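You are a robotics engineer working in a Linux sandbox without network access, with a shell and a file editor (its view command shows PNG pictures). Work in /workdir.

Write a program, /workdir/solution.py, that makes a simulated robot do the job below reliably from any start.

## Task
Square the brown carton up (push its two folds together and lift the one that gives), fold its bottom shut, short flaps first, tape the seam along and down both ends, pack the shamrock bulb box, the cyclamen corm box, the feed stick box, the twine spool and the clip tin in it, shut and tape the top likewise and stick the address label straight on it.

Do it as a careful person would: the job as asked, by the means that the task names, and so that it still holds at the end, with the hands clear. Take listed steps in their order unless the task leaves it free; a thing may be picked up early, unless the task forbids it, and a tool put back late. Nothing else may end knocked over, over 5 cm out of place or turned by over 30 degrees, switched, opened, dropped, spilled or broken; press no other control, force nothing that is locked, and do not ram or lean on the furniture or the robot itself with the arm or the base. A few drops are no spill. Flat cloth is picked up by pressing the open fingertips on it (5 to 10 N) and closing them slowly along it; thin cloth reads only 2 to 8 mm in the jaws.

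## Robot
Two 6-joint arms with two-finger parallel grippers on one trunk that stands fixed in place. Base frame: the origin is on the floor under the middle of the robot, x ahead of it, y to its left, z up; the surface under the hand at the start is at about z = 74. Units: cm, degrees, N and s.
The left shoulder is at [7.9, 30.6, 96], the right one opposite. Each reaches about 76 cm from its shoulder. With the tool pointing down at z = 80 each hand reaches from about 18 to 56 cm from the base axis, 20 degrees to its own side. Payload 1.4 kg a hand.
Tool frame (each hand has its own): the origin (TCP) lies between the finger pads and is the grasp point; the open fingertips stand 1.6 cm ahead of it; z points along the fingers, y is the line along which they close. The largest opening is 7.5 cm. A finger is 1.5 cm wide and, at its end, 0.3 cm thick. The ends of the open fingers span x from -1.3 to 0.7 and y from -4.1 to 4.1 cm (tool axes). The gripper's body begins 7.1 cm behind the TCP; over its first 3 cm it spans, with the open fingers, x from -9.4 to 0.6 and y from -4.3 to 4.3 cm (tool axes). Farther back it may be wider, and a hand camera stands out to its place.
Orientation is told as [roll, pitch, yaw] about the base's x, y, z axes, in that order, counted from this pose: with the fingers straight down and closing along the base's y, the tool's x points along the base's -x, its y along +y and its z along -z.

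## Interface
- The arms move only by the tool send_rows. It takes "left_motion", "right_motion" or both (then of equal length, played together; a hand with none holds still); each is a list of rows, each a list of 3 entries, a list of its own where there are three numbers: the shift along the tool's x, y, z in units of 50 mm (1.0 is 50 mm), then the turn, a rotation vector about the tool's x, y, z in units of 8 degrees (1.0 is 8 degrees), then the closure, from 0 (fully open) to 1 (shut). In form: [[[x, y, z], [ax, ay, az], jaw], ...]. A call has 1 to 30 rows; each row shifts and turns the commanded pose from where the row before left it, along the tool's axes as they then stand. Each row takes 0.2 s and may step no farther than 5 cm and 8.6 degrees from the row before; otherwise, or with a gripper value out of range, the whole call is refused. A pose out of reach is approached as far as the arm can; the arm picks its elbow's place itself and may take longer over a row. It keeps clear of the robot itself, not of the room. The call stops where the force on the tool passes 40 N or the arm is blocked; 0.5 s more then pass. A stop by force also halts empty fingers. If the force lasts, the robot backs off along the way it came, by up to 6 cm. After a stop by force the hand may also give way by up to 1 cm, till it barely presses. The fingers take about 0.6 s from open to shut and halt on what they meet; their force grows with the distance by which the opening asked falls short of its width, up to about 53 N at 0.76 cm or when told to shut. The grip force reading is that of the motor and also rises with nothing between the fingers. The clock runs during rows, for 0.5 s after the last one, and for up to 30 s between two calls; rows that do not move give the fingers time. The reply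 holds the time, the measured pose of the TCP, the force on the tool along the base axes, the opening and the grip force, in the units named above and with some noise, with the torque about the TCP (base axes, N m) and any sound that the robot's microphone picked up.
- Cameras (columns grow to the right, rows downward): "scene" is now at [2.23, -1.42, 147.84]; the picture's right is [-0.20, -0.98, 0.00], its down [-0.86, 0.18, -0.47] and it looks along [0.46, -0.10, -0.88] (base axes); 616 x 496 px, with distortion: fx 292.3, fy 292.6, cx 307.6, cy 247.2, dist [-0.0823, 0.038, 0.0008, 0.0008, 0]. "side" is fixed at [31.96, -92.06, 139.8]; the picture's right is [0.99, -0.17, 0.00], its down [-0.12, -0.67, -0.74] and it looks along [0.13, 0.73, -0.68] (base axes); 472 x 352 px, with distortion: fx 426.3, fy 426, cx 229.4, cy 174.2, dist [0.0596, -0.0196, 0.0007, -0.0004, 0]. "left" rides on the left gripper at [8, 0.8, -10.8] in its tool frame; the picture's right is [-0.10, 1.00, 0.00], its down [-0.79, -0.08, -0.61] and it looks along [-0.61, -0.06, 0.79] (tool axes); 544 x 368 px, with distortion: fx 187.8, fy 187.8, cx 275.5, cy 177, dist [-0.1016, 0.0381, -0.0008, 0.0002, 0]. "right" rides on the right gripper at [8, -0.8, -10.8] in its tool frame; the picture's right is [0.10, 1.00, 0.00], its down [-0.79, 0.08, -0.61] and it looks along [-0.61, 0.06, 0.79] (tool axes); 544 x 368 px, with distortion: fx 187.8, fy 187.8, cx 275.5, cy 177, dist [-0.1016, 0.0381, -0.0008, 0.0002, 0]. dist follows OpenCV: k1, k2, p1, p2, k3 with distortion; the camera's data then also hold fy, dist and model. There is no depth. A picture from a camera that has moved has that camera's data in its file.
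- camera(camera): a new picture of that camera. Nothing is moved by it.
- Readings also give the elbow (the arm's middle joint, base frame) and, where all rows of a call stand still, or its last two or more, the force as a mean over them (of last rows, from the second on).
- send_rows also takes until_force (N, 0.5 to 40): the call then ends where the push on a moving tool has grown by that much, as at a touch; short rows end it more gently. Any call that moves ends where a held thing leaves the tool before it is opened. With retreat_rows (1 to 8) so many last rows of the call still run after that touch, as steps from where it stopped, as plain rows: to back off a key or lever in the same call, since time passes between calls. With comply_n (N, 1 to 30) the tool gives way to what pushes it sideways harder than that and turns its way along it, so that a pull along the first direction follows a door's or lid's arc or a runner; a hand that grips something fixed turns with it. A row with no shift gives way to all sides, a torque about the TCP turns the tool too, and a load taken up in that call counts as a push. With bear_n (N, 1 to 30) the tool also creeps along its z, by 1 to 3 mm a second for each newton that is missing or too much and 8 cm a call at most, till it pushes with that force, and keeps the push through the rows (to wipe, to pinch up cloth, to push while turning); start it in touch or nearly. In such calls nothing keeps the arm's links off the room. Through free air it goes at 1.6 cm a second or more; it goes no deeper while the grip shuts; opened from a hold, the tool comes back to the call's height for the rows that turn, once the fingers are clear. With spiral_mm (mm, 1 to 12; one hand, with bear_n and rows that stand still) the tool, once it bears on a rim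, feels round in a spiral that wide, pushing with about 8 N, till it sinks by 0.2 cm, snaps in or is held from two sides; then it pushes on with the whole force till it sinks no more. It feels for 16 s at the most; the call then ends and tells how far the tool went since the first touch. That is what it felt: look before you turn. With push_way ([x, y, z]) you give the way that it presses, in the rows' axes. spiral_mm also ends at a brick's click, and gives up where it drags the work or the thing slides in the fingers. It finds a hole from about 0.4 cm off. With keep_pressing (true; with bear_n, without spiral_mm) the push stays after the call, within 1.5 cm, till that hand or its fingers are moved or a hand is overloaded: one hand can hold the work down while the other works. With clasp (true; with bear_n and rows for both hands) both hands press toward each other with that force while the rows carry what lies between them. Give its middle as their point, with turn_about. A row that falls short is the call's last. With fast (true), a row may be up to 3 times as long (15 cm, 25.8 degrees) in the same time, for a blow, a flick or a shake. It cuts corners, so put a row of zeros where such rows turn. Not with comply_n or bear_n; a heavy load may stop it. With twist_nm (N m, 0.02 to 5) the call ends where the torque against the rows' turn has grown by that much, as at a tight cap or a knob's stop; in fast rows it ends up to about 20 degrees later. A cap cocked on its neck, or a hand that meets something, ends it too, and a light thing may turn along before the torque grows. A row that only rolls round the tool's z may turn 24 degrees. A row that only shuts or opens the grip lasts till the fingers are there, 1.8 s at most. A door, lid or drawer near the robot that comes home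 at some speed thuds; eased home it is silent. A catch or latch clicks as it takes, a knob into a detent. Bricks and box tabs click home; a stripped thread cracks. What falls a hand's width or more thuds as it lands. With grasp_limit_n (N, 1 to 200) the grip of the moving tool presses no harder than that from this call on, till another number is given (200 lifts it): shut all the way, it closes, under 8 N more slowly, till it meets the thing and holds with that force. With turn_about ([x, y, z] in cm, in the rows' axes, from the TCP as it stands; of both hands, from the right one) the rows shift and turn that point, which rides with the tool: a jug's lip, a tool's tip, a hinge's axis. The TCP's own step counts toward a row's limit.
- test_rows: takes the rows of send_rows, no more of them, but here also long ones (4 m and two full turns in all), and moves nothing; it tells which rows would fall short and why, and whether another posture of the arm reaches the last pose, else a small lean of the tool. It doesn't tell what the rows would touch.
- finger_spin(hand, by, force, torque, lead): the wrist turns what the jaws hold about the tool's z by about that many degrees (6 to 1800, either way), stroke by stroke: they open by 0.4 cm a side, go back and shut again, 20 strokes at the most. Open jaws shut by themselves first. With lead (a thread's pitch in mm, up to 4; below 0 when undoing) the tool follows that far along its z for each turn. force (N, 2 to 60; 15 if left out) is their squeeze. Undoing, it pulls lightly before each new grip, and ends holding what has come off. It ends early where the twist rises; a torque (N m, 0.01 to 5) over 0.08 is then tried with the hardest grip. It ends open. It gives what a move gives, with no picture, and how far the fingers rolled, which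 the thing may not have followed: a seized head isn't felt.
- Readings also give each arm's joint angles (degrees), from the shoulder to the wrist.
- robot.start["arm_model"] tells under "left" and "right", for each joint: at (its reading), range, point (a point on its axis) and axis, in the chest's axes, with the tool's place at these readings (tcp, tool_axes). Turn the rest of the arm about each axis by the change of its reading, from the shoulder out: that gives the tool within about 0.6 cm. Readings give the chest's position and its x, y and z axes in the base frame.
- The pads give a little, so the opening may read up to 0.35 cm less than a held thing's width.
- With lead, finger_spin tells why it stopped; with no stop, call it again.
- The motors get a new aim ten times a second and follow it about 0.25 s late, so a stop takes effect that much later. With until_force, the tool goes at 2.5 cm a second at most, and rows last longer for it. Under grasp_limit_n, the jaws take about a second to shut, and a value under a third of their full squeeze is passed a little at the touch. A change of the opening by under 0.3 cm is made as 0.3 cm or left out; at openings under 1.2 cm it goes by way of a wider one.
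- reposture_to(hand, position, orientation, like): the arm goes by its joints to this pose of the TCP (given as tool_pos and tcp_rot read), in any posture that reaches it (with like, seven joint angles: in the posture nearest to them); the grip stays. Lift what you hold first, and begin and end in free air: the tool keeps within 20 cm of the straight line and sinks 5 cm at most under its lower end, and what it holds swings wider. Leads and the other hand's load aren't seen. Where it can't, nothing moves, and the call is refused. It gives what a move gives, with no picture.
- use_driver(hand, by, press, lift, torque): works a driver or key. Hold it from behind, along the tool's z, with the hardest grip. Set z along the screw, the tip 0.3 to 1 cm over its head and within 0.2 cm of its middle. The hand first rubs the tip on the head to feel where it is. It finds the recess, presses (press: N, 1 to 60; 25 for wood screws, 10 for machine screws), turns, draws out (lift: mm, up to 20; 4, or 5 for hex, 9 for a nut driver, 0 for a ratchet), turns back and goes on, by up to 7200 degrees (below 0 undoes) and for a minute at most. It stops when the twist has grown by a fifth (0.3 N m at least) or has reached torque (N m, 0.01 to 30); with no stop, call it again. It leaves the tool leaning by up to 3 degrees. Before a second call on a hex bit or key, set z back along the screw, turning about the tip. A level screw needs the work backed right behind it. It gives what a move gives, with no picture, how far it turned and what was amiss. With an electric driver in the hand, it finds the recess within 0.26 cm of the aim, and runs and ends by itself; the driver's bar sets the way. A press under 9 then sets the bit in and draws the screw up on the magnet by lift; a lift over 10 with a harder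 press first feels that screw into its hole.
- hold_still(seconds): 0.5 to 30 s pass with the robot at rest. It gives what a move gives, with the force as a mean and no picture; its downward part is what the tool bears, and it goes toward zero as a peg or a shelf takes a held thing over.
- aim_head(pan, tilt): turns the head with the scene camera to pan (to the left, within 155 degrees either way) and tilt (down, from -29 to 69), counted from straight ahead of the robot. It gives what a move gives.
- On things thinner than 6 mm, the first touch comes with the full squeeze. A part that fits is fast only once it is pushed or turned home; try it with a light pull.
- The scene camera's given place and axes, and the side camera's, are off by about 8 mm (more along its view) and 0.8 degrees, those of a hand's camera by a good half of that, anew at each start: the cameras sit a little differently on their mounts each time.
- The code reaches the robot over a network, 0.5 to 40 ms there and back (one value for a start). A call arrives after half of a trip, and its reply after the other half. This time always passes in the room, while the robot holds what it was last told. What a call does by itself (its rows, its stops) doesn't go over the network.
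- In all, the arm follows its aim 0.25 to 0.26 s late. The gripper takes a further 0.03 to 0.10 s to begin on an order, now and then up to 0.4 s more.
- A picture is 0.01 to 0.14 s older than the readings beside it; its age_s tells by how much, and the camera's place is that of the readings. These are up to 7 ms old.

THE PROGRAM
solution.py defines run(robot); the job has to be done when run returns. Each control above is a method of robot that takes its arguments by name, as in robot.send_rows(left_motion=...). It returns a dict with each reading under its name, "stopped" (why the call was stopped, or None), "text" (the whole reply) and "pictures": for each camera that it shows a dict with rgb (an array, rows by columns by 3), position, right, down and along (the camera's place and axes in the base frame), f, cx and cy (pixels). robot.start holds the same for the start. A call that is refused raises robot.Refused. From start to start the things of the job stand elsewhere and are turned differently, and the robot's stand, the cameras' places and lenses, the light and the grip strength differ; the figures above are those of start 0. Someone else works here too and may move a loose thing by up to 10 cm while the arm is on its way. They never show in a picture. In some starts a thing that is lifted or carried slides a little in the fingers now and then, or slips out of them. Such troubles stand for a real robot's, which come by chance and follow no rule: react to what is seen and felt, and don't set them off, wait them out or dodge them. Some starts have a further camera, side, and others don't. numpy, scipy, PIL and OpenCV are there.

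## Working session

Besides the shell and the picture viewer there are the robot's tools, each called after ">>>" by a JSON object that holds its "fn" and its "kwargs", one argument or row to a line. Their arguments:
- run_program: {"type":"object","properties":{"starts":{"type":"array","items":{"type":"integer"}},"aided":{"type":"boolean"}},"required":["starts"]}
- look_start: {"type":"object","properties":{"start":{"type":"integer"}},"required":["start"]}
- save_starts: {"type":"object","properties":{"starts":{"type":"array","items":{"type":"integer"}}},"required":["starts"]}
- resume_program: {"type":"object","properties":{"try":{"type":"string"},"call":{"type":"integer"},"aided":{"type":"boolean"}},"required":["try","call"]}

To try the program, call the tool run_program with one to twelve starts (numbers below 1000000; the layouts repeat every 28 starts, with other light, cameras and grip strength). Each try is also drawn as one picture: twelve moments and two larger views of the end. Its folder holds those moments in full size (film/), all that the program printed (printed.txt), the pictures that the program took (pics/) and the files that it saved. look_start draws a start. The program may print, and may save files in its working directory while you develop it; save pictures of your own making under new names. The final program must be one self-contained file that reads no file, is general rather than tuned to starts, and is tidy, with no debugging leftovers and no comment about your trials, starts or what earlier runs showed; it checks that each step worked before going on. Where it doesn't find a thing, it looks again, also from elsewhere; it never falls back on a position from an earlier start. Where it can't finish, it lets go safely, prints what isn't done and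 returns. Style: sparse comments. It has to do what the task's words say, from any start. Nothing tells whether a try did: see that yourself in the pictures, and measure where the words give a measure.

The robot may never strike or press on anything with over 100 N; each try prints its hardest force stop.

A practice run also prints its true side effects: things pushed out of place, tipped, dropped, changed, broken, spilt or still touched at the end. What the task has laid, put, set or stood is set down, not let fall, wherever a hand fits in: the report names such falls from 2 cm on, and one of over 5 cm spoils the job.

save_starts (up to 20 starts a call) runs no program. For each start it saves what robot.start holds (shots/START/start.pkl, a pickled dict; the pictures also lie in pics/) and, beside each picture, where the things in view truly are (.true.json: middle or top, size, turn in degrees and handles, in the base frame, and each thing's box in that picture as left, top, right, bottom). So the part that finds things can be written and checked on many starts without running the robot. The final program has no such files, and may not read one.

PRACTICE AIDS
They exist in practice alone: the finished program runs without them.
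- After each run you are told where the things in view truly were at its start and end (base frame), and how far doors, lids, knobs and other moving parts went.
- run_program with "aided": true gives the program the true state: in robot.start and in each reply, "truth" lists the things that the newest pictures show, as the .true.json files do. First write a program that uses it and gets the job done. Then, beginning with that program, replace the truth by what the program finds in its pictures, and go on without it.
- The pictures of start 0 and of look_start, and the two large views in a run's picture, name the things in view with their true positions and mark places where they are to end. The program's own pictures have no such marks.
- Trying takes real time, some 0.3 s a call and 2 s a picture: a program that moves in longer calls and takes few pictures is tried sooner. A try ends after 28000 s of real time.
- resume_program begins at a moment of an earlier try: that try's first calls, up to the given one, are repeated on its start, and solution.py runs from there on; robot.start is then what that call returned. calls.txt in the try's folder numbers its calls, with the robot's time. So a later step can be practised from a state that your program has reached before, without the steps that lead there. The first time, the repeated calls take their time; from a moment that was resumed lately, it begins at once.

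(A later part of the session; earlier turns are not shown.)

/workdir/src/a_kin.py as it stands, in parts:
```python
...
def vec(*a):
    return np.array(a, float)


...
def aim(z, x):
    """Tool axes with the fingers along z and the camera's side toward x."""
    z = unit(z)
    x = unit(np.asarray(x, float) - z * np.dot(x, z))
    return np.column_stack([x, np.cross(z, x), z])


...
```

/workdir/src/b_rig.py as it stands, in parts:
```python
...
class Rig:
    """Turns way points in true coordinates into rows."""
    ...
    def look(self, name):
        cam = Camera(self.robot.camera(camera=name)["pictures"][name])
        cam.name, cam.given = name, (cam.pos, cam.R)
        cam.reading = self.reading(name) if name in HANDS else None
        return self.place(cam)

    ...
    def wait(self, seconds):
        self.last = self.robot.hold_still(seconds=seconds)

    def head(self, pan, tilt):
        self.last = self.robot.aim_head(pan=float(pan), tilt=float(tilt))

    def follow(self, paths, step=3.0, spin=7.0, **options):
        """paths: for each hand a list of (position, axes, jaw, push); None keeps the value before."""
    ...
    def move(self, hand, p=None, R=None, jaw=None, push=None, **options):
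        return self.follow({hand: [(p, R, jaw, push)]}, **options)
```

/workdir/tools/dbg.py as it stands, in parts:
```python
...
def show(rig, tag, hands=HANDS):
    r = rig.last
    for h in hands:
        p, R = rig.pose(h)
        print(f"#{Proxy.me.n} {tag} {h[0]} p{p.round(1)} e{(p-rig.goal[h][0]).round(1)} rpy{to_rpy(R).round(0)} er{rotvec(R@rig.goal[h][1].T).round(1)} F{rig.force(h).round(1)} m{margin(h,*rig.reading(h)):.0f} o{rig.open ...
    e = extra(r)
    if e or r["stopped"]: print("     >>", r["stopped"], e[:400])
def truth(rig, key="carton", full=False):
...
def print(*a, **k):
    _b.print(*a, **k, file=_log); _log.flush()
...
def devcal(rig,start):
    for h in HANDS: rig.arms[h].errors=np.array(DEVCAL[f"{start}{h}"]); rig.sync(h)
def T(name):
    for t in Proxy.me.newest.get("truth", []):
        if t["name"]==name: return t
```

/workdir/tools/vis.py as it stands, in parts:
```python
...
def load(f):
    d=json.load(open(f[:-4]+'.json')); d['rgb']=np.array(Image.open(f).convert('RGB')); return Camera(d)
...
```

```bash
cd /workdir; cat src/b_rig.py; cat tools/dbg.py; cat tools/mk.sh; cat tools/devcal.py; cat exp/e6.py; cat runs/010_start4/log.txt; ls runs/010_start4 runs/010_start4/pics
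```

```text
class Failed(Exception):
    pass


class Camera:
    def __init__(self, data):
        self.rgb = np.ascontiguousarray(data["rgb"])
        self.pos = np.array(data["position"], float)
        axes = np.column_stack([data["right"], data["down"], data["along"]])
        self.R = Rotation.from_matrix(axes).as_matrix()
        self.K = np.array([[data["f"], 0, data["cx"]], [0, data.get("fy", data["f"]), data["cy"]], [0, 0, 1]])
        self.dist = np.array(data.get("dist", np.zeros(5)), float)

    def project(self, points):
        c = (np.asarray(points, float) - self.pos) @ self.R
        depth = np.maximum(c[..., 2], 1e-3)
        x, y = np.clip(c[..., 0] / depth, -4, 4), np.clip(c[..., 1] / depth, -4, 4)
        k1, k2, p1, p2, k3 = self.dist
        r2 = x * x + y * y
        k = 1 + r2 * (k1 + r2 * (k2 + r2 * k3))
        u = x * k + 2 * p1 * x * y + p2 * (r2 + 2 * x * x)
        v = y * k + p1 * (r2 + 2 * y * y) + 2 * p2 * x * y
        return np.stack([u * self.K[0, 0] + self.K[0, 2], v * self.K[1, 1] + self.K[1, 2]], -1)

    def rays(self, pixels):
        px = np.asarray(pixels, float)
        stop = (cv2.TERM_CRITERIA_COUNT, 20, 0)
        xy = cv2.undistortPointsIter(px.reshape(-1, 1, 2), self.K, self.dist, None, None, stop).reshape(px.shape)
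        return np.concatenate([xy, np.ones(px.shape[:-1] + (1,))], -1) @ self.R.T

    def on_plane(self, pixels, point, normal=Z):
        if np.ndim(point) == 0:
            point = Z * point
        d = self.rays(pixels)
        return self.pos + d * (((point - self.pos) @ normal) / (d @ normal))[..., None]


GIVE = np.degrees(1 / vec(80, 80, 80, 10, 10, 10))


class Arm:
    """One arm's errors (joint zeros, base shift, camera mount) and the load that bends it."""

    def __init__(self, hand):
        self.hand = hand
        self.errors = np.zeros(15)
        self.loads = {}

    def true_pose(self, p, R, errors=None):
        errors = self.errors if errors is None else errors
        _, _, p, R = chain(self.hand, solve_arm(self.hand, p, R)[0] + errors[:6])
        return p + errors[6:9], R

    def joints(self, p, R):
        return solve_arm(self.hand, p - self.errors[6:9], R)[0]

    def command(self, p, R, push):
        """The pose to ask for so that the tool comes to p, R, pushing with (force, point in the tool)."""
        q = self.joints(p, R)
        torque = np.zeros(6)
        for force, point in list(self.loads.values()) + [(-push[0], push[1])]:
            torque += joint_torques(self.hand, q, p - self.errors[6:9] + R @ point, force)
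        return chain(self.hand, q - self.errors[:6] - GIVE * torque)[2:]


NO_PUSH = (np.zeros(3), np.zeros(3))


class Rig:
    """Turns way points in true coordinates into rows."""

    def __init__(self, robot):
        self.robot = robot
        self.last = robot.start
        self.arms = {h: Arm(h) for h in HANDS}
        self.head_error = np.zeros(6)
        self.cmd = {h: self.reading(h) for h in HANDS}
        self.goal = {}
        for h in HANDS:
            self.sync(h, 0.0)

    def sync(self, hand, jaw=None):
        self.goal[hand] = [*self.pose(hand), self.goal[hand][2] if jaw is None else jaw, NO_PUSH]

    def reading(self, hand):
        return np.array(self.last[hand + "_tool_pos"], float), rpy(*self.last[hand + "_tcp_rot"])

    def pose(self, hand):
        return self.arms[hand].true_pose(*self.reading(hand))

    def opening(self, hand):
        return self.last[hand + "_opening"]

    def force(self, hand):
        return np.array(self.last.get(hand + "_mean force", self.last[hand + "_ft_force"]), float)

    def look(self, name):
        cam = Camera(self.robot.camera(camera=name)["pictures"][name])
        cam.name, cam.given = name, (cam.pos, cam.R)
        cam.reading = self.reading(name) if name in HANDS else None
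        return self.place(cam)

    def place(self, cam, errors=None):
        pos, R = cam.given
        if cam.name in HANDS:
            errors = self.arms[cam.name].errors if errors is None else errors
            p0, R0 = cam.reading
            p1, R1 = self.arms[cam.name].true_pose(p0, R0, errors)
            cam.pos = p1 + R1 @ (R0.T @ (pos - p0) + errors[12:])
            cam.R = R1 @ from_rotvec(errors[9:12]) @ R0.T @ R
        elif cam.name == "scene":
            errors = self.head_error if errors is None else errors
            cam.pos, cam.R = pos + R @ errors[3:], R @ from_rotvec(errors[:3])
        return cam

    def wait(self, seconds):
        self.last = self.robot.hold_still(seconds=seconds)

    def head(self, pan, tilt):
        self.last = self.robot.aim_head(pan=float(pan), tilt=float(tilt))

    def follow(self, paths, step=3.0, spin=7.0, **options):
        """paths: for each hand a list of (position, axes, jaw, push); None keeps the value before."""
        now = {h: self.goal[h] for h in paths}
        tracks = {h: [] for h in paths}
        for i in range(max(map(len, paths.values()))):
            goal, count = {}, 1
            for h, path in paths.items():
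                given = (tuple(path[i]) if i < len(path) else ()) + (None,) * 4
                goal[h] = [now[h][k] if given[k] is None else given[k] for k in range(4)]
                far = np.linalg.norm(goal[h][0] - now[h][0]) / step
                round_ = np.linalg.norm(rotvec(now[h][1].T @ goal[h][1])) / spin
                count = max(count, int(np.ceil(max(far, round_) - 1e-6)))
            for h in paths:
                (p0, R0, _, f0), (p1, R1, jaw, f1) = now[h], goal[h]
                twist = rotvec(R0.T @ R1)
                for s in np.arange(1, count + 1) / count:
                    push = (f0[0] + (f1[0] - f0[0]) * s, f1[1] if f1[0].any() else f0[1])
                    tracks[h].append([p0 + (p1 - p0) * s, R0 @ from_rotvec(twist * s), jaw, push])
                now[h] = goal[h]
        return self.play(tracks, options)

    def play(self, tracks, options):
        rows = {h: [] for h in tracks}
        at = {h: self.cmd[h] for h in tracks}
        for i in range(len(next(iter(tracks.values())))):
            to = {h: self.arms[h].command(t[i][0], t[i][1], t[i][3]) for h, t in tracks.items()}
            twist = {h: rotvec(at[h][1].T @ to[h][1]) for h in tracks}
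            count = int(max(max(np.linalg.norm(to[h][0] - at[h][0]) / 4.9, np.linalg.norm(twist[h]) / 8.4) for h in tracks)) + 1
            for h in tracks:
                shift = (to[h][0] - at[h][0]) / count
                for k in range(count):
                    R = at[h][1] @ from_rotvec(twist[h] * k / count)
                    rows[h].append([(R.T @ shift / 5).tolist(), (twist[h] / count / 8).tolist(), float(tracks[h][i][2])])
            at = to
        total = len(next(iter(rows.values())))
        chunk = int(np.ceil(total / np.ceil(total / 30)))
        for i in range(0, total, chunk):
            self.last = self.robot.send_rows(**{h + "_motion": r[i:i + chunk] for h, r in rows.items()}, **options)
            if self.last["stopped"] or "out of reach" in self.last["text"]:
                for h in tracks:
                    self.cmd[h] = self.reading(h)
                    self.sync(h, rows[h][i:i + chunk][-1][2])
                return False
        for h in tracks:
            self.cmd[h], self.goal[h] = at[h], tracks[h][-1]
        return True

    def move(self, hand, p=None, R=None, jaw=None, push=None, **options):
        return self.follow({hand: [(p, R, jaw, push)]}, **options)

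# ---- debugging helpers (development only)
import time as _time
np.set_printoptions(precision=2, suppress=True, linewidth=200)
_SKIP = ("_tool_pos","_tcp_rot","_ft_force","_torque","_opening","_gripper_force","_joint angles","_elbow","chest ","head pan","clock","joints allow","mean force","stops so far")
def extra(r):
    return " | ".join(l for l in r["text"].split("\n") if not any(s in l for s in _SKIP))
def show(rig, tag, hands=HANDS):
    r = rig.last
    for h in hands:
        p, R = rig.pose(h)
        print(f"#{Proxy.me.n} {tag} {h[0]} p{p.round(1)} e{(p-rig.goal[h][0]).round(1)} rpy{to_rpy(R).round(0)} er{rotvec(R@rig.goal[h][1].T).round(1)} F{rig.force(h).round(1)} m{margin(h,*rig.reading(h)):.0f} o{rig.opening(h)}")
    e = extra(r)
    if e or r["stopped"]: print("     >>", r["stopped"], e[:400])
def truth(rig, key="carton", full=False):
    out=[]
    for t in Proxy.me.newest.get("truth", []):
        if key in t["name"]:
            n=t["name"].replace("brown carton","C")
            if full: print("   ", t)
            elif "now" in t: out.append(f"{n.replace(' bottom flap','-B').replace(' top flap','-T')}={t['now']:.0f}")
            else: out.append(f"{n}@{t.get('centre',t.get('top'))} y{t.get('yaw')} t{t.get('tilt')}")
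    if out: print("     T:", "; ".join(out))
import builtins as _b
_log = open("log.txt", "w")
def print(*a, **k):
    _b.print(*a, **k, file=_log); _log.flush()
import pickle as _pk, traceback as _tb
class Proxy:
    """Records replies; on a resume, hands the recorded ones back first."""
    def __init__(self, robot, source=None, upto=0):
        self.robot, self.n, self.old, self.upto = robot, 0, [], upto
        self.out = open("rec.pkl", "wb")
        if source:
            with open(source + "/rec.pkl", "rb") as f:
                for _ in range(upto + 1): self.old.append(_pk.load(f))
            self.Refused = robot.Refused if robot else Exception
            self.start = self.unpack(self.old[0][2]); _pk.dump(self.old[0], self.out)
        else:
            self.Refused = robot.Refused
            self.start = robot.start; _pk.dump(("start", {}, self.pack(robot.start)), self.out)
        Proxy.me = self; self.newest = self.start
    def pack(self, r):
        r = dict(r); r["pictures"] = {k: dict(v, rgb=cv2.imencode(".png", np.ascontiguousarray(v["rgb"]))[1]) for k, v in r.get("pictures", {}).items()}
        return r
    def unpack(self, r):
        r = dict(r); r["pictures"] = {k: dict(v, rgb=cv2.imdecode(v["rgb"], 1)) for k, v in r["pictures"].items()}
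        return r
    def __getattr__(self, name):
        def call(**k):
            if self.n < self.upto:
                self.n += 1
                rec = self.old[self.n]
                if rec[0] != name: raise RuntimeError(f"replay differs at {self.n}: {rec[0]} vs {name}")
                for key in k:
                    if key.endswith("motion"):
                        a, b = ([r[0] + r[1] + [r[2]] for r in d.get(key, [])] for d in (k, rec[1]))
                        if np.shape(a) != np.shape(b) or np.abs(np.sum(a, 0) - np.sum(b, 0)).max() > 0.03: print("!! replay rows differ at", self.n)
                _pk.dump(rec, self.out)
                if self.n == self.upto: print("======== live from", self.n)
                self.newest = self.unpack(rec[2]); return self.newest
            if self.robot is None: raise SystemExit("end of record")
            r = getattr(self.robot, name)(**k)
            self.n += 1
            _pk.dump((name, k, self.pack(r)), self.out); self.out.flush()
            self.newest = r
            return r
        return call

def devcal(rig,start):
    for h in HANDS: rig.arms[h].errors=np.array(DEVCAL[f"{start}{h}"]); rig.sync(h)
def T(name):
    for t in Proxy.me.newest.get("truth", []):
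        if t["name"]==name: return t
#!/bin/bash
# usage: mk.sh experiment.py [run_dir call]  -> solution.py = src/* + dbg + experiment (+ replay)
cd /workdir
cat src/*.py tools/devcal.py tools/dbg.py $1 > solution.py
SRC=None; N=0
if [ -n "$2" ]; then SRC="'$(ls -d /workdir/runs/$2*)'"; N=$3; fi
cat >> solution.py <<X

_run = run
def run(robot):
    try: _run(Proxy(robot, $SRC, $N))
    except Exception: print(_tb.format_exc())
X
python3 -m py_compile solution.py
DEVCAL={'0left': [0.74, -0.14, -0.08, 0.13, -1.18, 4.66, -0.1, -0.38, -0.66, 0.1, -0.16, 0.04, 0.49, 0.04, -0.48], '0right': [-0.24, -0.09, -0.05, 3.21, 1.09, 4.21, 1.4, -0.38, -0.34, -0.04, -0.31, 0.0, 0.4, 0.1, -0.29], '4left': [-1.22, -0.39, 0.07, 1.1, 3.86, -0.97, 0.28, -0.12, -0.31, -0.18, -0.82, -0.04, -0.33, 0.07, -0.45], '4right': [-0.16, -0.09, -0.21, -0.3, 0.35, 1.21, -0.42, -0.2, -0.02, -0.04, -0.39, -0.05, 0.31, 0.21, -0.36], '12left': [-0.15, 0.29, 0.38, 1.8, 0.25, -2.92, 0.84, 0.2, -0.23, 0.31, -0.22, 0.02, -0.13, -0.16, 0.46], '12right': [-0.46, 0.0, -0.1, -2.02, 1.99, -1.82, -0.99, -0.22, 0.06, -0.08, -0.42, 0.06, 0.33, -0.37, -0.92]}
def run(robot):
    rig=Rig(robot); devcal(rig,4)
    t=T('brown carton inside'); a=np.radians(t['yaw']); ex=vec(np.cos(a),np.sin(a),0); ey=np.cross(Z,ex); o=vec(*t['top'][:2],74)+ey*4.5
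    def pics(): rig.look('scene'); rig.look('side'); truth(rig)
    rig.head(-10,52)
    RL=aim(ex*.5-Z+ey*.3,-ey); RR=aim(-ex*.45-Z+ey*.3,-ey)
    def tip(s,z,R): return o+ex*s+Z*z-R[:,2]*1.6
    print(margin('left',tip(-13,0,RL),RL),margin('right',tip(30,0,RR),RR))
    rig.follow({'left':[(tip(-13.5,12,RL),RL,1)],'right':[(tip(30.5,12,RR),RR,1)]})
    rig.follow({'left':[(tip(-13.5,-.2,RL),RL,1)],'right':[(tip(30.5,-.2,RR),RR,1)]},step=2);show(rig,'down')
    rig.follow({'left':[(tip(-11.5,-.2,RL),RL,1)],'right':[(tip(28,0,RR),RR,1)]},step=.5);show(rig,'in');pics()
    for ang in(10,25,45,70,90,110):
        a=np.radians(ang)
        rig.follow({'right':[(tip(12+16*np.cos(a),16*np.sin(a)-.3,RR),RR,1)]},step=.7);show(rig,f'a{ang}');pics()
    rig.move('right',rig.goal['right'][0]+ex*12+Z*4,step=1);pics()
    rig.move('left',rig.goal['left'][0]-ex*3+Z*12,step=2);rig.wait(5);pics()
66.25401593109804 52.6056355892872
#3 down l p[49.3  7.7 77.9] e[ 0.2 -0.   2.7] rpy[-28. -14.   7.] er[-0.4 -0.4 -0.1] F[-6.1  4.4 13.4] m65 o0.0
#3 down r p[ 49.2 -37.5  75.7] e[0.1 0.1 0.5] rpy[ 25. -14.  -6.] er[-0.2 -0.4  0.2] F[ 1.4 -2.4  4.6] m51 o0.0
#4 in l p[49.3  7.3 77.9] e[0.2 1.6 2.7] rpy[-27. -13.   9.] er[0.6 0.6 2.1] F[-9.8  7.5 15.7] m66 o0.0
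#4 in r p[ 49.4 -36.1  75.7] e[ 0.3 -0.9  0.3] rpy[ 23. -15.  -6.] er[-1.6 -0.8 -0.4] F[-1.7 -1.   1.4] m55 o0.0
     T: C@[49.5, -6.4, 74.2] y-90.0 t0; C inside@[45.0, -6.4, 82.8] y-90.0 tNone; C left wall=2; C back wall=178; C right-B=-0; C left-B=0; C left-T=0; C back-B=0
#7 a10 l p[49.3  7.3 77.9] e[0.2 1.6 2.7] rpy[-27. -13.   9.] er[0.6 0.6 2.1] F[-9.9  9.8 14.2] m66 o0.0
#7 a10 r p[ 48.9 -35.3  77.3] e[-0.2 -0.4 -0.6] rpy[ 24. -14.  -6.] er[-1.1  0.4  0. ] F[-2.4  0.7 -0.5] m52 o0.0
     T: C@[49.5, -5.7, 74.2] y-91.0 t0; C inside@[45.1, -5.7, 82.8] y-91.0 tNone; C left wall=2; C back wall=178; C left-B=0; C left-T=0; C back-B=0; C back-T=0
#10 a25 l p[49.3  7.3 77.9] e[0.2 1.6 2.7] rpy[-27. -13.   9.] er[0.6 0.6 2.1] F[-10.8   9.2  13.9] m66 o0.0
#10 a25 r p[ 48.8 -33.9  81.2] e[-0.2 -0.2 -0.6] rpy[ 24. -13.  -6.] er[-0.7  0.6  0.1] F[-1.4  0.5 -1.6] m46 o0.0
     T: C@[49.5, -5.7, 74.2] y-91.0 t0; C inside@[45.1, -5.7, 82.8] y-91.0 tNone; C left wall=2; C back wall=178; C right-B=-0; C left-B=0; C left-T=0; C back-B=0
#13 a45 l p[49.3  7.3 77.9] e[0.2 1.6 2.7] rpy[-27. -13.   9.] er[0.6 0.6 2.1] F[-9.4  8.5 13.2] m66 o0.0
#13 a45 r p[ 49.  -30.5  86. ] e[-0.1 -0.  -0.4] rpy[ 25. -14.  -6.] er[-0.   0.3  0.2] F[ 3.9 -0.6  0.1] m41 o0.0
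     T: C@[49.5, -5.7, 74.2] y-91.0 t0; C inside@[45.1, -5.7, 82.8] y-91.0 tNone; C left wall=2; C right wall=2; C back wall=178; C left-B=0; C left-T=0; C right-B=-0; C right-T=-0
#16 a70 l p[49.3  7.3 77.9] e[0.2 1.6 2.7] rpy[-27. -13.   9.] er[0.7 0.6 2.1] F[-8.9  8.8 14.2] m66 o0.0
#16 a70 r p[ 48.9 -24.7  89.7] e[-0.1 -0.1 -0.5] rpy[ 25. -13.  -6.] er[0.4 0.4 0.3] F[-1.9  0.2 -0.7] m39 o0.0
     T: C@[49.5, -5.7, 74.2] y-91.0 t0; C inside@[45.1, -5.7, 82.8] y-91.0 tNone; C left wall=2; C left-B=0; C left-T=0; C back wall=178; C right wall=2; C front-B=0; C front-T=0
#19 a90 l p[49.3  7.3 77.9] e[0.2 1.6 2.7] rpy[-27. -13.   9.] er[0.7 0.6 2.1] F[-8.7  7.7 13. ] m66 o0.0
#19 a90 r p[ 48.7 -19.3  90.6] e[-0.3 -0.1 -0.5] rpy[ 25. -13.  -6.] er[0.3 1.1 0.4] F[0.  0.4 0.5] m40 o0.0
     T: C@[49.5, -5.7, 74.2] y-91.0 t0; C inside@[45.1, -5.7, 82.8] y-91.0 tNone; C left wall=2; C left-B=0; C left-T=0; C back wall=178; C front-B=0; C front-T=0; C right wall=2
#22 a110 l p[49.3  7.3 77.9] e[0.2 1.6 2.7] rpy[-27. -13.   9.] er[0.7 0.6 2.1] F[-9.2  6.8 12.5] m66 o0.0
#22 a110 r p[ 48.9 -13.8  90.5] e[-0.2 -0.1  0.3] rpy[ 25. -14.  -6.] er[ 0.1  0.2 -0.1] F[ 4.4 -0.5  0. ] m44 o0.0
     T: C@[49.5, -5.7, 74.2] y-91.0 t0; C inside@[45.1, -5.7, 82.8] y-91.0 tNone; C left wall=2; C left-B=0; C left-T=0; C front-B=0; C front-T=0; C back wall=178; C back-B=0; C right wall=2
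     T: C@[49.5, -5.7, 74.2] y-91.0 t0; C inside@[45.1, -5.7, 82.8] y-91.0 tNone; C left wall=2; C left-B=0; C left-T=0; C front-B=0; C front-T=0; C back wall=178; C right wall=2
     T: C@[49.5, -5.7, 74.2] y-91.0 t0; C inside@[45.1, -5.7, 82.8] y-91.0 tNone; C left wall=2; C left-B=0; C left-T=0; C back wall=178; C right wall=2; C front-B=0; C back-B=0
runs/010_start4:
calls.txt
film
film.png
log.txt
pics
printed.txt
rec.pkl
solution.py

runs/010_start4/pics:
000_left.json
000_left.png
000_right.json
000_right.png
000_scene.json
000_scene.png
000_side.json
000_side.png
006_scene.json
006_scene.png
007_side.json
007_side.png
009_scene.json
009_scene.png
010_side.json
010_side.png
012_scene.json
012_scene.png
013_side.json
013_side.png
015_scene.json
015_scene.png
016_side.json
016_side.png
018_scene.json
018_scene.png
019_side.json
019_side.png
021_scene.json
021_scene.png
022_side.json
022_side.png
024_scene.json
024_scene.png
025_side.json
025_side.png
027_scene.json
027_scene.png
028_side.json
028_side.png
032_scene.json
032_scene.png
033_side.json
033_side.png
```

```bash
cd /workdir; cat tools/mont.py; cat tools/vis.py; python3 tools/mont.py v/a.png 2 1.0 runs/010_start4/pics/006_scene.png runs/010_start4/pics/007_side.png
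```

```text
import sys,glob
from PIL import Image, ImageDraw
# mont.py out cols scale [crop=l,t,r,b] files...
out,cols,scale=sys.argv[1],int(sys.argv[2]),float(sys.argv[3]); fs=sys.argv[4:]; crop=None
ims=[]
for f in fs:
    if f.startswith('crop='):
        crop=tuple(map(int,f[5:].split(','))) if f[5:] else None; continue
    im=Image.open(f).convert('RGB')
    if crop: im=im.crop(crop)
    im=im.resize((int(im.width*scale),int(im.height*scale)),Image.LANCZOS)
    ImageDraw.Draw(im).text((3,3),f.split('/')[-1][:-4],fill=(255,255,0)); ims.append(im)
w=max(i.width for i in ims);h=max(i.height for i in ims)
W=Image.new('RGB',(w*min(cols,len(ims)),h*((len(ims)+cols-1)//cols)))
for k,i in enumerate(ims): W.paste(i,((k%cols)*w,(k//cols)*h))
W.save(out)
import json,sys,glob,pickle
import numpy as np, cv2
from PIL import Image, ImageDraw
for _f in sorted(glob.glob('/workdir/src/*.py')): exec(open(_f).read())
np.set_printoptions(precision=2,suppress=True,linewidth=200)
def load(f):
    d=json.load(open(f[:-4]+'.json')); d['rgb']=np.array(Image.open(f).convert('RGB')); return Camera(d)
def tri(obs):
    A=np.zeros((3,3));b=np.zeros(3)
    for c,px in obs:
        d=unit(c.rays(np.array(px,float))); M=np.eye(3)-np.outer(d,d); A+=M;b+=M@c.pos
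    p=np.linalg.solve(A,b)
    return p,[np.round(c.project(p)-px,1) for c,px in obs]
def ortho(c,o,ex,ey,w,h,res=0.1):
    u,v=np.meshgrid(np.arange(0,w,res),np.arange(0,h,res))
    px=c.project(o+u[...,None]*ex+v[...,None]*ey).astype(np.float32)
    return cv2.remap(c.rgb,px[...,0],px[...,1],cv2.INTER_CUBIC)
def records(run):
    out=[]
    with open(glob.glob(f'/workdir/runs/{run}*')[0]+'/rec.pkl','rb') as f:
        while True:
            try: out.append(pickle.load(f))
            except EOFError: break
    return out
def cam_of(rec,name=None):
    P=rec[2]['pictures']; d=dict(P[name] if name else list(P.values())[0]); d['rgb']=cv2.imdecode(d['rgb'],1); return Camera(d)
def thing(rec,name):
    for t in rec[2].get('truth',[]):
        if t['name']==name: return t
def pose_of(rec,h): return np.array(rec[2][h+'_tool_pos']),rpy(*rec[2][h+'_tcp_rot'])
```

View /workdir/v/a.png

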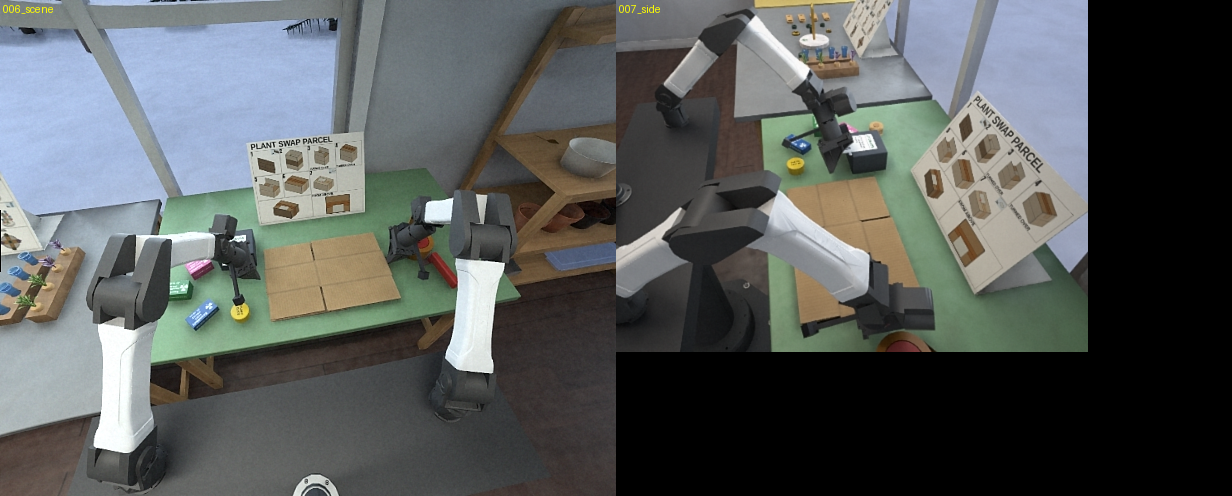

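```bash
cd /workdir; cat tools/ls_starts.py | head -30; cat > tools/layouts.py <<'E'
import json,glob,numpy as np
def layout(n):
    d={}
    for f in sorted(glob.glob(f'/workdir/shots/{n}/pics/*.true.json')):
        j=json.load(open(f))
        for t in (j if isinstance(j,list) else j.get('things',j)):
            d.setdefault(t['name'],t)
    return d
E
python3 - <<'E'
import sys; sys.path.insert(0,'tools')
from layouts import *
d=layout(4)
for k,t in d.items(): print({a:b for a,b in t.items() if a!='box'})
E
```

```text
import json,glob,pickle,os
for s in range(28):
    T={}
    for f in glob.glob(f'shots/{s}/pics/*.true.json'):
        for t in json.load(open(f))['things']: T[t['name']]=t
    d=pickle.load(open(f'shots/{s}/start.pkl','rb'))
    print('== start',s,list(d['pictures']),d['left_tool_pos'],d['right_tool_pos'],d['head pan, tilt'],d['chest position'])
    for n,t in sorted(T.items()):
        if 'flap' in n or 'wall' in n: continue
        print('   ',n,t.get('centre',t.get('top')),t.get('size'),t.get('yaw'),t.get('tilt'),t.get('foot_top_z'), t.get('handles',''))
{'name': 'brown carton', 'centre': [49.5, -6.5, 74.2], 'size': [24.0, 10.1, 0.4], 'yaw': -90.0, 'tilt': 0, 'foot_top_z': [74.0, 74.3]}
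{'name': 'shamrock bulb box', 'centre': [50.2, 33.1, 76.0], 'size': [7.5, 4.8, 4.0], 'yaw': 86.0, 'tilt': 0, 'foot_top_z': [74.0, 78.0]}
{'name': 'brown carton inside', 'top': [45.0, -6.5, 82.8], 'size': [22.8, 15.8], 'yaw': -90.0}
{'name': 'cyclamen corm box', 'centre': [58.4, 27.0, 76.0], 'size': [7.5, 4.8, 4.0], 'yaw': 121.0, 'tilt': 0, 'foot_top_z': [74.0, 78.0]}
{'name': 'feed stick box', 'centre': [41.2, 25.3, 75.2], 'size': [9.0, 4.2, 2.4], 'yaw': 130.0, 'tilt': 0, 'foot_top_z': [74.0, 76.4]}
{'name': 'twine spool', 'centre': [69.4, 27.5, 75.9], 'size': [4.8, 4.8, 3.8], 'yaw': 145.0, 'tilt': 0, 'foot_top_z': [74.0, 77.8]}
{'name': 'clip tin', 'centre': [39.6, 13.8, 75.5], 'size': [5.4, 5.4, 3.0], 'yaw': -174.0, 'tilt': 0, 'foot_top_z': [74.0, 77.0]}
{'name': 'address label', 'centre': [59.0, 14.0, 81.5], 'size': [7.6, 11.4, 0.0], 'yaw': -90.0, 'tilt': 0, 'foot_top_z': [81.4, 81.6]}
{'name': 'brown carton front bottom flap', 'centre': [40.1, -6.5, 74.2], 'handles': [[36.6, -2.6, 74.2]], 'moves': 'turns', 'axis': [0.0, 1.0, 0.0], 'pivot': [44.4, -6.5, 74.2], 'now': 0.0, 'shut_open': [90.0, 0.0]}
{'name': 'brown carton left bottom flap', 'centre': [40.5, -3.0, 74.9], 'handles': [[37.0, -5.7, 75.0]], 'moves': 'turns', 'axis': [0.0, -1.0, 0.03], 'pivot': [44.8, -3.0, 74.9], 'now': 0.0, 'shut_open': [90.0, 0.0]}
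{'name': 'brown carton back bottom flap', 'centre': [40.1, -23.5, 75.2], 'handles': [[36.6, -27.4, 75.2]], 'moves': 'turns', 'axis': [0.0, -1.0, 0.0], 'pivot': [44.4, -23.5, 75.2], 'now': 0.0, 'shut_open': [90.0, 0.0]}
{'name': 'brown carton left wall', 'centre': [49.5, -3.0, 74.9], 'moves': 'turns', 'axis': [-1.0, 0.0, 0.0], 'pivot': [49.5, -11.5, 75.0], 'now': 2.0, 'shut_open': [90.0, 0.0]}
{'name': 'brown carton right bottom flap', 'centre': [40.5, -27.0, 74.5], 'handles': [[37.0, -24.3, 74.4]], 'moves': 'turns', 'axis': [0.0, 1.0, -0.03], 'pivot': [44.8, -27.0, 74.5], 'now': -0.0, 'shut_open': [90.0, 0.0]}
{'name': 'brown carton back wall', 'centre': [49.5, -23.5, 75.2], 'moves': 'turns', 'axis': [-1.0, 0.0, 0.0], 'pivot': [49.5, -35.5, 75.0], 'now': 178.0, 'shut_open': [90.0, 0.0]}
{'name': 'spider plantlet', 'centre': [49.9, 73.3, 79.8], 'size': [4.5, 4.8, 10.3], 'yaw': 90.0, 'tilt': 0, 'foot_top_z': [74.7, 85.0]}
{'name': 'brown carton right wall', 'centre': [49.5, -27.0, 74.5], 'moves': 'turns', 'axis': [-1.0, 0.0, 0.0], 'pivot': [49.5, -18.5, 74.3], 'now': 2.0, 'shut_open': [90.0, 0.0]}
```

```bash
cd /workdir; python3 - <<'E'
import sys,pickle; sys.path.insert(0,'tools')
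from layouts import *
import cv2
W=np.full((4*250,7*260,3),255,np.uint8)
for n in range(28):
    d=layout(n)
    c=d['brown carton']; a=np.radians(c['yaw']); ex=np.array([np.cos(a),np.sin(a)]); ey=np.array([-ex[1],ex[0]]); o=np.array(c['centre'][:2])
    def px(p): return (int((n%7)*260+ (50-p[1])*1.8), int((n//7)*250+(110-p[0])*1.8))
    def rect(o,ex,l,r,w,col):
        ey=np.array([-ex[1],ex[0]])
        cv2.polylines(W,[np.array([px(o+ex*s+ey*t) for s,t in((l,-w),(r,-w),(r,w),(l,w))])],True,col,1)
    rect(o,ex,-12,29,13.7,(0,90,160))
    s=f"{n:2d} C{o} {c['yaw']:.0f} "
    for k,col in(('shamrock bulb box',(0,160,0)),('cyclamen corm box',(200,0,200)),('feed stick box',(255,0,0)),('twine spool',(0,120,200)),('clip tin',(0,200,200)),('address label',(0,0,0)),('red tape gun',(0,0,255))):
        t=d.get(k)
        if t:
            b=np.radians(t['yaw']); e=np.array([np.cos(b),np.sin(b)]); q=np.array(t['centre'][:2])
            rect(q,e,-t['size'][0]/2,t['size'][0]/2,t['size'][1]/2,col)
            if k in('address label',): s+=f" lab({(q-o)@ex:.0f},{(q-o)@ey:.0f})"
            if k in('red tape gun',): s+=f" gun{q} {t['yaw']:.0f}"
    for y in(30,-30): cv2.circle(W,px((6,y)),3,(0,0,0),-1); cv2.ellipse(W,px((6,y)),(95,95),0,200,340,(180,180,180),1)
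    cv2.putText(W,str(n),((n%7)*260+5,(n//7)*250+40),0,.6,(0,0,0),1)
    print(s)
cv2.imwrite('v/lay.png',np.vstack([W[i*250+20:i*250+200] for i in range(4)]))
E
```

```text
 0 C[ 42.2 -27.3] -89  lab(-22,21)Traceback (most recent call last):
  File "<stdin>", line 7, in <module>
KeyError: 'brown carton'
```

View /workdir/v/lay.png

```text
The path /workdir/v/lay.png does not exist. Please provide a valid path.
```

```bash
cd /workdir; ls shots | tr '\n' ' '; ls shots/1 shots/1/pics; python3 - <<'E'
import sys,pickle; sys.path.insert(0,'tools')
from layouts import *
for n in range(28): print(n,[k for k in('brown carton','brown carton inside','address label','red tape gun','brown carton left wall','brown carton right wall') if k not in layout(n)], end='; ')
E
```

```text
0 1 10 11 12 13 14 15 16 17 18 19 2 20 21 22 23 24 25 26 27 3 4 5 6 7 8 9 shots/1:
pics
start.pkl

shots/1/pics:
000_left.json
000_left.png
000_left.true.json
000_right.json
000_right.png
000_right.true.json
000_scene.json
000_scene.png
000_scene.true.json
000_side.json
000_side.png
000_side.true.json
0 ['red tape gun', 'brown carton right wall']; 1 ['brown carton', 'red tape gun']; 2 ['brown carton', 'red tape gun', 'brown carton right wall']; 3 ['brown carton', 'red tape gun', 'brown carton right wall']; 4 ['red tape gun']; 5 ['brown carton', 'red tape gun']; 6 ['red tape gun', 'brown carton right wall']; 7 ['brown carton', 'red tape gun', 'brown carton right wall']; 8 ['red tape gun', 'brown carton right wall']; 9 ['red tape gun', 'brown carton right wall']; 10 ['brown carton', 'red tape gun']; 11 ['red tape gun', 'brown carton right wall']; 12 ['red tape gun', 'brown carton right wall']; 13 ['brown carton', 'red tape gun', 'brown carton right wall']; 14 ['brown carton', 'red tape gun']; 15 ['red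 tape gun', 'brown carton right wall']; 16 ['brown carton', 'red tape gun', 'brown carton right wall']; 17 ['red tape gun', 'brown carton right wall']; 18 ['brown carton', 'red tape gun', 'brown carton right wall']; 19 ['brown carton', 'red tape gun']; 20 ['red tape gun', 'brown carton right wall']; 21 ['brown carton', 'red tape gun', 'brown carton right wall']; 22 ['brown carton', 'red tape gun', 'brown carton right wall']; 23 ['red tape gun', 'brown carton right wall']; 24 ['red tape gun', 'brown carton right wall']; 25 ['red tape gun', 'brown carton right wall']; 26 ['brown carton', 'red tape gun', 'brown carton right wall']; 27 ['brown carton', 'red tape gun']; 
```

```bash
cd /workdir; cat > tools/drawlay.py <<'E'
import sys,pickle; sys.path.insert(0,'tools')
from layouts import *
import cv2
W=np.full((4*250,7*200,3),255,np.uint8)
for n in range(28):
    d=layout(n)
    c=d['brown carton inside']; a=np.radians(c['yaw']); ex=np.array([np.cos(a),np.sin(a)]); ey=np.array([-ex[1],ex[0]]); o=np.array(c['top'][:2])+4.5*ey
    def px(p): return (int((n%7)*200+ (45-p[1])*1.6), int((n//7)*250+(110-p[0])*1.6))
    def rect(o,ex,l,r,w,col):
        ey=np.array([-ex[1],ex[0]])
        cv2.polylines(W,[np.array([px(o+ex*s+ey*t) for s,t in((l,-w),(r,-w),(r,w),(l,w))])],True,col,1)
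    rect(o,ex,-12,29,13.7,(0,90,160))
    s=f"{n:2d} C{o.round(0)} {c['yaw']:.0f} "
    for k,col in(('shamrock bulb box',(0,160,0)),('cyclamen corm box',(200,0,200)),('feed stick box',(255,0,0)),('twine spool',(0,120,200)),('clip tin',(0,200,200)),('address label',(0,0,0)),('red tape gun',(0,0,255))):
        t=d.get(k)
        if t:
            b=np.radians(t['yaw']); e=np.array([np.cos(b),np.sin(b)]); q=np.array(t['centre'][:2])
            rect(q,e,-t['size'][0]/2,t['size'][0]/2,t['size'][1]/2,col)
            if k in('address label',): s+=f" lab({(q-o)@ex:.0f},{(q-o)@ey:.0f})"
    for y in(30,-30): cv2.circle(W,px((6,y)),3,(0,0,0),-1); cv2.ellipse(W,px((6,y)),(85,85),0,215,325,(180,180,180),1)
    cv2.putText(W,str(n),((n%7)*200+5,(n//7)*250+50),0,.6,(0,0,0),1)
    print(s,end=' | ')
cv2.imwrite('v/lay.png',np.vstack([W[i*250+30:i*250+175] for i in range(4)]))
E
python3 tools/drawlay.py
```

```text
 0 C[ 42. -27.] -89  lab(-22,21) |  1 C[ 46. -10.] -107  lab(-29,-0) |  2 C[ 52. -22.] -97  lab(-22,13) |  3 C[ 52. -16.] -88  lab(-19,14) |  4 C[50. -6.] -90  lab(-20,10) |  5 C[50. -6.] -90  lab(-20,10) |  6 C[ 35. -27.] -71  lab(-16,29) |  7 C[ 54. -16.] -90  lab(-20,10) |  8 C[ 48. -16.] -67  lab(-18,20) |  9 C[ 37. -19.] -73  lab(-22,24) | 10 C[ 46. -24.] -115  lab(-24,-2) | 11 C[ 47. -20.] -79  lab(-27,11) | 12 C[ 49. -25.] -89  lab(-29,14) | 13 C[ 55. -28.] -100  lab(-23,0) | 14 C[50. -6.] -90  lab(-20,10) | 15 C[ 52. -14.] -112  lab(-24,-3) | 16 C[ 44. -16.] -90  lab(-20,10) | 17 C[ 37. -25.] -65  lab(-15,27) | 18 C[ 54. -18.] -76  lab(-21,14) | 19 C[ 50. -15.] -109  lab(-26,6) | 20 C[ 44. -32.] -67  lab(-19,20) | 21 C[ 54. -17.] -111  lab(-24,-2) | 22 C[ 44. -22.] -90  lab(-20,10) | 23 C[40. -8.] -71  lab(-15,23) | 24 C[ 40. -21.] -92  lab(-24,11) | 25 C[ 50. -24.]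 -70  lab(-26,16) | 26 C[ 44. -12.] -90  lab(-20,10) | 27 C[ 50. -14.] -89  lab(-18,11) | 
```

View /workdir/v/lay.png

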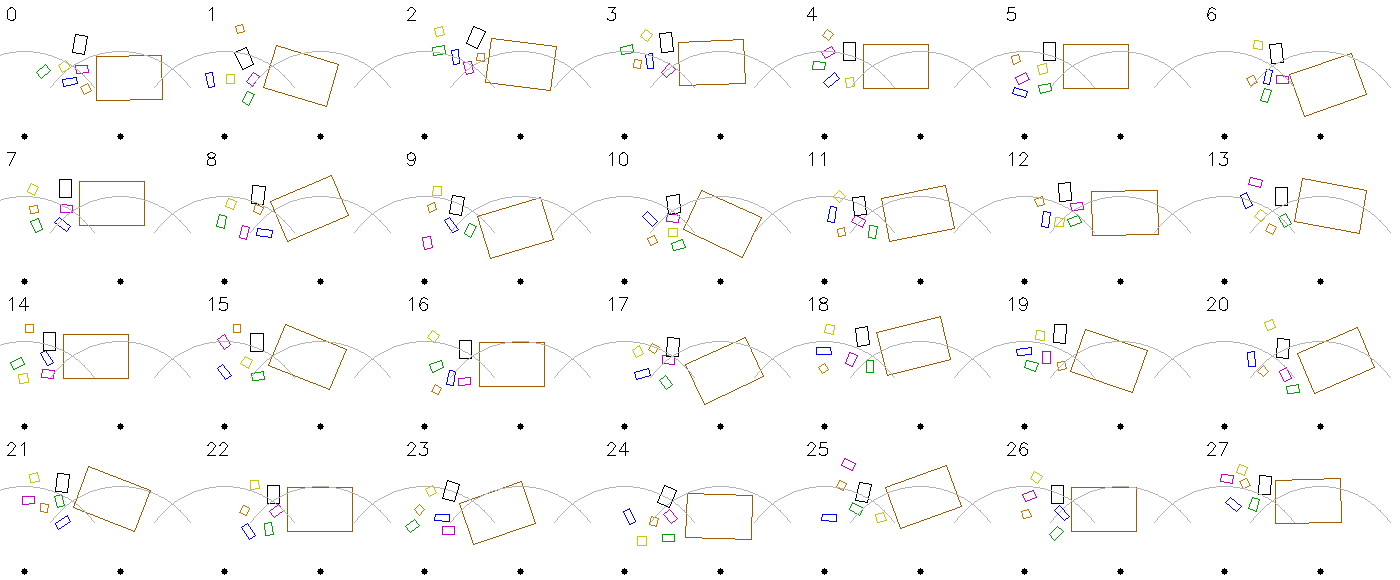

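```bash
cd /workdir; cat > exp/e7.py <<'E'
def run(robot):
    rig=Rig(robot); devcal(rig,4)
    t=T('brown carton inside'); a=np.radians(t['yaw']); ex=vec(np.cos(a),np.sin(a),0); ey=np.cross(Z,ex); o=vec(*t['top'][:2],74)+ey*4.5
    def pics(): rig.look('scene'); rig.look('side'); truth(rig,'wall')
    rig.head(-10,52)
    RL=aim(ex*.3-Z+ey*.3,-ey-ex*.3); RR=aim(-ex*.45-Z+ey*.2,-ey)
    def tip(s,z,R): return o+ex*s-ey*3+Z*z-R[:,2]*1.6
    rig.follow({'left':[(tip(-13.5,12,RL),RL,1)],'right':[(tip(30.5,12,RR),RR,1)]})
    rig.follow({'left':[(tip(-13.5,-.3,RL),RL,1)],'right':[(tip(30.5,-.3,RR),RR,1)]},step=2);show(rig,'down')
    rig.follow({'left':[(tip(-10.5,-.3,RL),RL,1)],'right':[(tip(27,0,RR),RR,1)]},step=.5);show(rig,'in');pics()
    for ang in(10,25,45,60):
        a=np.radians(ang)
        rig.follow({'right':[(tip(12+15*np.cos(a),15*np.sin(a)-.3,RR),RR,1)]},step=.7);show(rig,f'a{ang}');pics()
    rig.move('right',rig.goal['right'][0]+ex*12+Z*4,step=1);pics()
    rig.move('left',rig.goal['left'][0]-ex*3+Z*12,step=2);rig.wait(5);pics()
E
tools/mk.sh exp/e7.py
```

```text
(no output)
```

>>> {"fn": "run_program", "kwargs": {
  "starts": [4],
  "aided": true
}}

```text
start 4: the program ran to its end; ended at 28 s after 25 calls; force stops 0; side effects: none; picture: runs/011_start4/film.png
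truly, at the start (base frame, cm): brown carton middle [49.5, -6.5, 74.2], turned -90.0 degrees; shamrock bulb box middle [50.2, 33.1, 76.0], turned 86.0 degrees; brown carton inside top [45.0, -6.5, 82.8], turned -90.0 degrees; cyclamen corm box middle [58.4, 27.0, 76.0], turned 121.0 degrees; feed stick box middle [41.2, 25.3, 75.2], turned 130.0 degrees; twine spool middle [69.4, 27.5, 75.9], turned 145.0 degrees; clip tin middle [39.6, 13.8, 75.5], turned -174.0 degrees; address label middle [59.0, 14.0, 81.5], turned -90.0 degrees; brown carton front bottom flap middle [40.1, -6.5, 74.2], turned to 0.0 degrees (shut 90.0, open 0.0); brown carton left bottom flap middle [40.5, -3.0, 74.9], turned to 0.0 degrees (shut 90.0, open 0.0); brown carton back bottom flap middle [40.1, -23.5, 75.2], turned to 0.0 degrees (shut 90.0, open 0.0); brown carton left wall middle [49.5, -3.0, 74.9], turned to 2.0 degrees (shut 90.0, open 0.0); brown carton right bottom flap middle [40.5, -27.0, 74.5], turned to -0.0 degrees (shut 90.0, open 0.0); brown carton back wall middle [49.5, -23.5, 75.2], turned to 178.0 degrees (shut 90.0, open 0.0); spider plantlet middle [49.9, 73.3, 79.8], turned 90.0 degrees; brown carton right wall middle [49.5, -27.0, 74.5], turned to 2.0 degrees (shut 90.0, open 0.0)
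truly, at the end (base frame, cm): brown carton middle [49.5, -6.6, 74.2], turned -90.0 degrees; shamrock bulb box middle [50.2, 33.1, 76.0], turned 86.0 degrees; brown carton inside top [45.0, -6.6, 82.9], turned -90.0 degrees; cyclamen corm box middle [58.4, 27.0, 76.0], turned 121.0 degrees; feed stick box middle [41.2, 25.3, 75.2], turned 130.0 degrees; twine spool middle [69.4, 27.5, 75.9], turned 145.0 degrees; clip tin middle [39.6, 13.8, 75.5], turned -174.0 degrees; address label middle [59.0, 14.0, 81.5], turned -90.0 degrees; brown carton left wall middle [49.5, -3.1, 74.9], turned to 2.0 degrees (shut 90.0, open 0.0); brown carton left bottom flap middle [40.5, -3.1, 74.8], turned to 0.3 degrees (shut 90.0, open 0.0); red tape gun middle [50.4, -49.1, 76.9], turned 10.0 degrees; label feeder middle [61.6, 14.0, 77.7], turned -90.0 degrees; brown carton front bottom flap middle [40.1, -6.6, 74.2], turned to -0.0 degrees (shut 90.0, open 0.0); brown carton left top flap middle [58.5, -3.1, 74.8], turned to 0.3 degrees (shut 90.0, open 0.0); brown carton right wall middle [49.4, -27.1, 74.5], turned to 2.0 degrees (shut 90.0, open 0.0); brown carton right bottom flap middle [40.4, -27.1, 74.5], turned to -0.0 degrees (shut 90.0, open 0.0)
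truly, parts that move: brown carton front bottom flap turns from 90 (shut) to 0 (open) degrees: 0 at the start, 0 to 0 on the way, -0 at the end; brown carton left bottom flap turns from 90 (shut) to 0 (open) degrees: 0 at the start, 0 to 0.4 on the way, 0.3 at the end; brown carton back bottom flap turns from 90 (shut) to 0 (open) degrees: 0 at the start, 0 to 0 on the way, 0 at the end; brown carton left wall turns from 90 (shut) to 0 (open) degrees: 2 at the start, 2 to 2 on the way, 2 at the end; brown carton right bottom flap turns from 90 (shut) to 0 (open) degrees: -0 at the start, -0 to -0 on the way, -0 at the end; brown carton back wall turns from 90 (shut) to 0 (open) degrees: 178 at the start, 178 to 178 on the way, 178 at the end; brown carton right wall turns from 90 (shut) to 0 (open) degrees: 2 at the start, 2 to 2 on the way, 2 at the end; brown carton left top flap turns from 90 (shut) to 0 (open) degrees: 0 at the start, 0 to 0.4 on the way, 0.3 at the end
```

```bash
cd /workdir; cat $(ls -d runs/* | tail -1)/log.txt
```

```text
#3 down l p[46.1  7.3 75.5] e[ 0.  -0.2  0.4] rpy[-12. -20. -13.] er[-0.4 -0.2 -0.1] F[-0.3  1.1  4.2] m72 o0.0
#3 down r p[ 46.3 -37.7  75.7] e[ 0.  -0.   0.5] rpy[ 24. -10.  -4.] er[-0.4 -0.2 -0.1] F[ 2.4 -1.5  2.3] m47 o0.0
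#4 in l p[46.1  6.  75.6] e[0.1 1.6 0.5] rpy[-10. -19. -12.] er[2.3 0.4 0.9] F[-1.5  4.1  3.4] m68 o0.0
#4 in r p[ 46.5 -35.9  75.7] e[ 0.3 -1.7  0.3] rpy[ 22. -11.  -5.] er[-2.4 -0.9 -0.8] F[ 0.6 -5.3  2.3] m51 o0.0
     T: C left wall=2; C back wall=178
#7 a10 l p[46.1  6.  75.6] e[0.1 1.6 0.5] rpy[-10. -19. -12.] er[2.3 0.4 0.9] F[-1.9  5.7  3.9] m68 o0.0
#7 a10 r p[ 46.4 -35.8  77.1] e[ 0.2 -1.8 -0.6] rpy[ 21. -11.  -4.] er[-3.3 -1.  -0.5] F[ 1.9 -5.  -1.9] m50 o0.0
     T: C left wall=2; C back wall=178
#10 a25 l p[46.1  6.  75.6] e[0.1 1.6 0.5] rpy[-10. -19. -12.] er[2.3 0.4 0.9] F[-2.9  4.5  4. ] m68 o0.0
#10 a25 r p[ 46.7 -35.4  80.8] e[ 0.4 -2.7 -0.7] rpy[ 20. -11.  -4.] er[-4.8 -1.6 -0.8] F[ 3.5 -5.8 -2.3] m45 o0.0
     T: C left wall=2; C back wall=178
#13 a45 l p[46.1  6.  75.6] e[0.1 1.6 0.5] rpy[-10. -19. -12.] er[2.3 0.4 0.9] F[-1.7  4.3  3.6] m68 o0.0
#13 a45 r p[ 47.3 -34.4  85.2] e[ 1.1 -4.6 -0.5] rpy[ 16. -13.  -4.] er[-8.6 -2.8 -1.8] F[ 0.4 -8.8  1.5] m41 o0.0
     T: C left wall=2; C back wall=178
#16 a60 l p[46.2  6.  75.6] e[0.1 1.6 0.5] rpy[-10. -19. -12.] er[2.4 0.4 1. ] F[-2.8  5.8  4.8] m68 o0.0
#16 a60 r p[ 48.1 -33.4  87.9] e[ 1.9 -6.7 -0.2] rpy[ 12. -15.  -5.] er[-12.5  -4.9  -3.2] F[  0.3 -13.1   3.1] m40 o0.0
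     T: C left wall=2; C back wall=178
     T: C left wall=2; C right wall=2
     T: C left wall=2; C right wall=2
```

```bash
cd /workdir; R=runs/011_start4/pics; ls $R | tr '\n' ' '; python3 tools/mont.py v/a.png 2 1.5 crop=180,150,500,350 $R/015_scene.png $R/018_scene.png crop=100,130,400,350 $R/016_side.png $R/019_side.png
```

```text
000_left.json 000_left.png 000_right.json 000_right.png 000_scene.json 000_scene.png 000_side.json 000_side.png 006_scene.json 006_scene.png 007_side.json 007_side.png 009_scene.json 009_scene.png 010_side.json 010_side.png 012_scene.json 012_scene.png 013_side.json 013_side.png 015_scene.json 015_scene.png 016_side.json 016_side.png 018_scene.json 018_scene.png 019_side.json 019_side.png 021_scene.json 021_scene.png 022_side.json 022_side.png 026_scene.json 026_scene.png 027_side.json 027_side.png 
```

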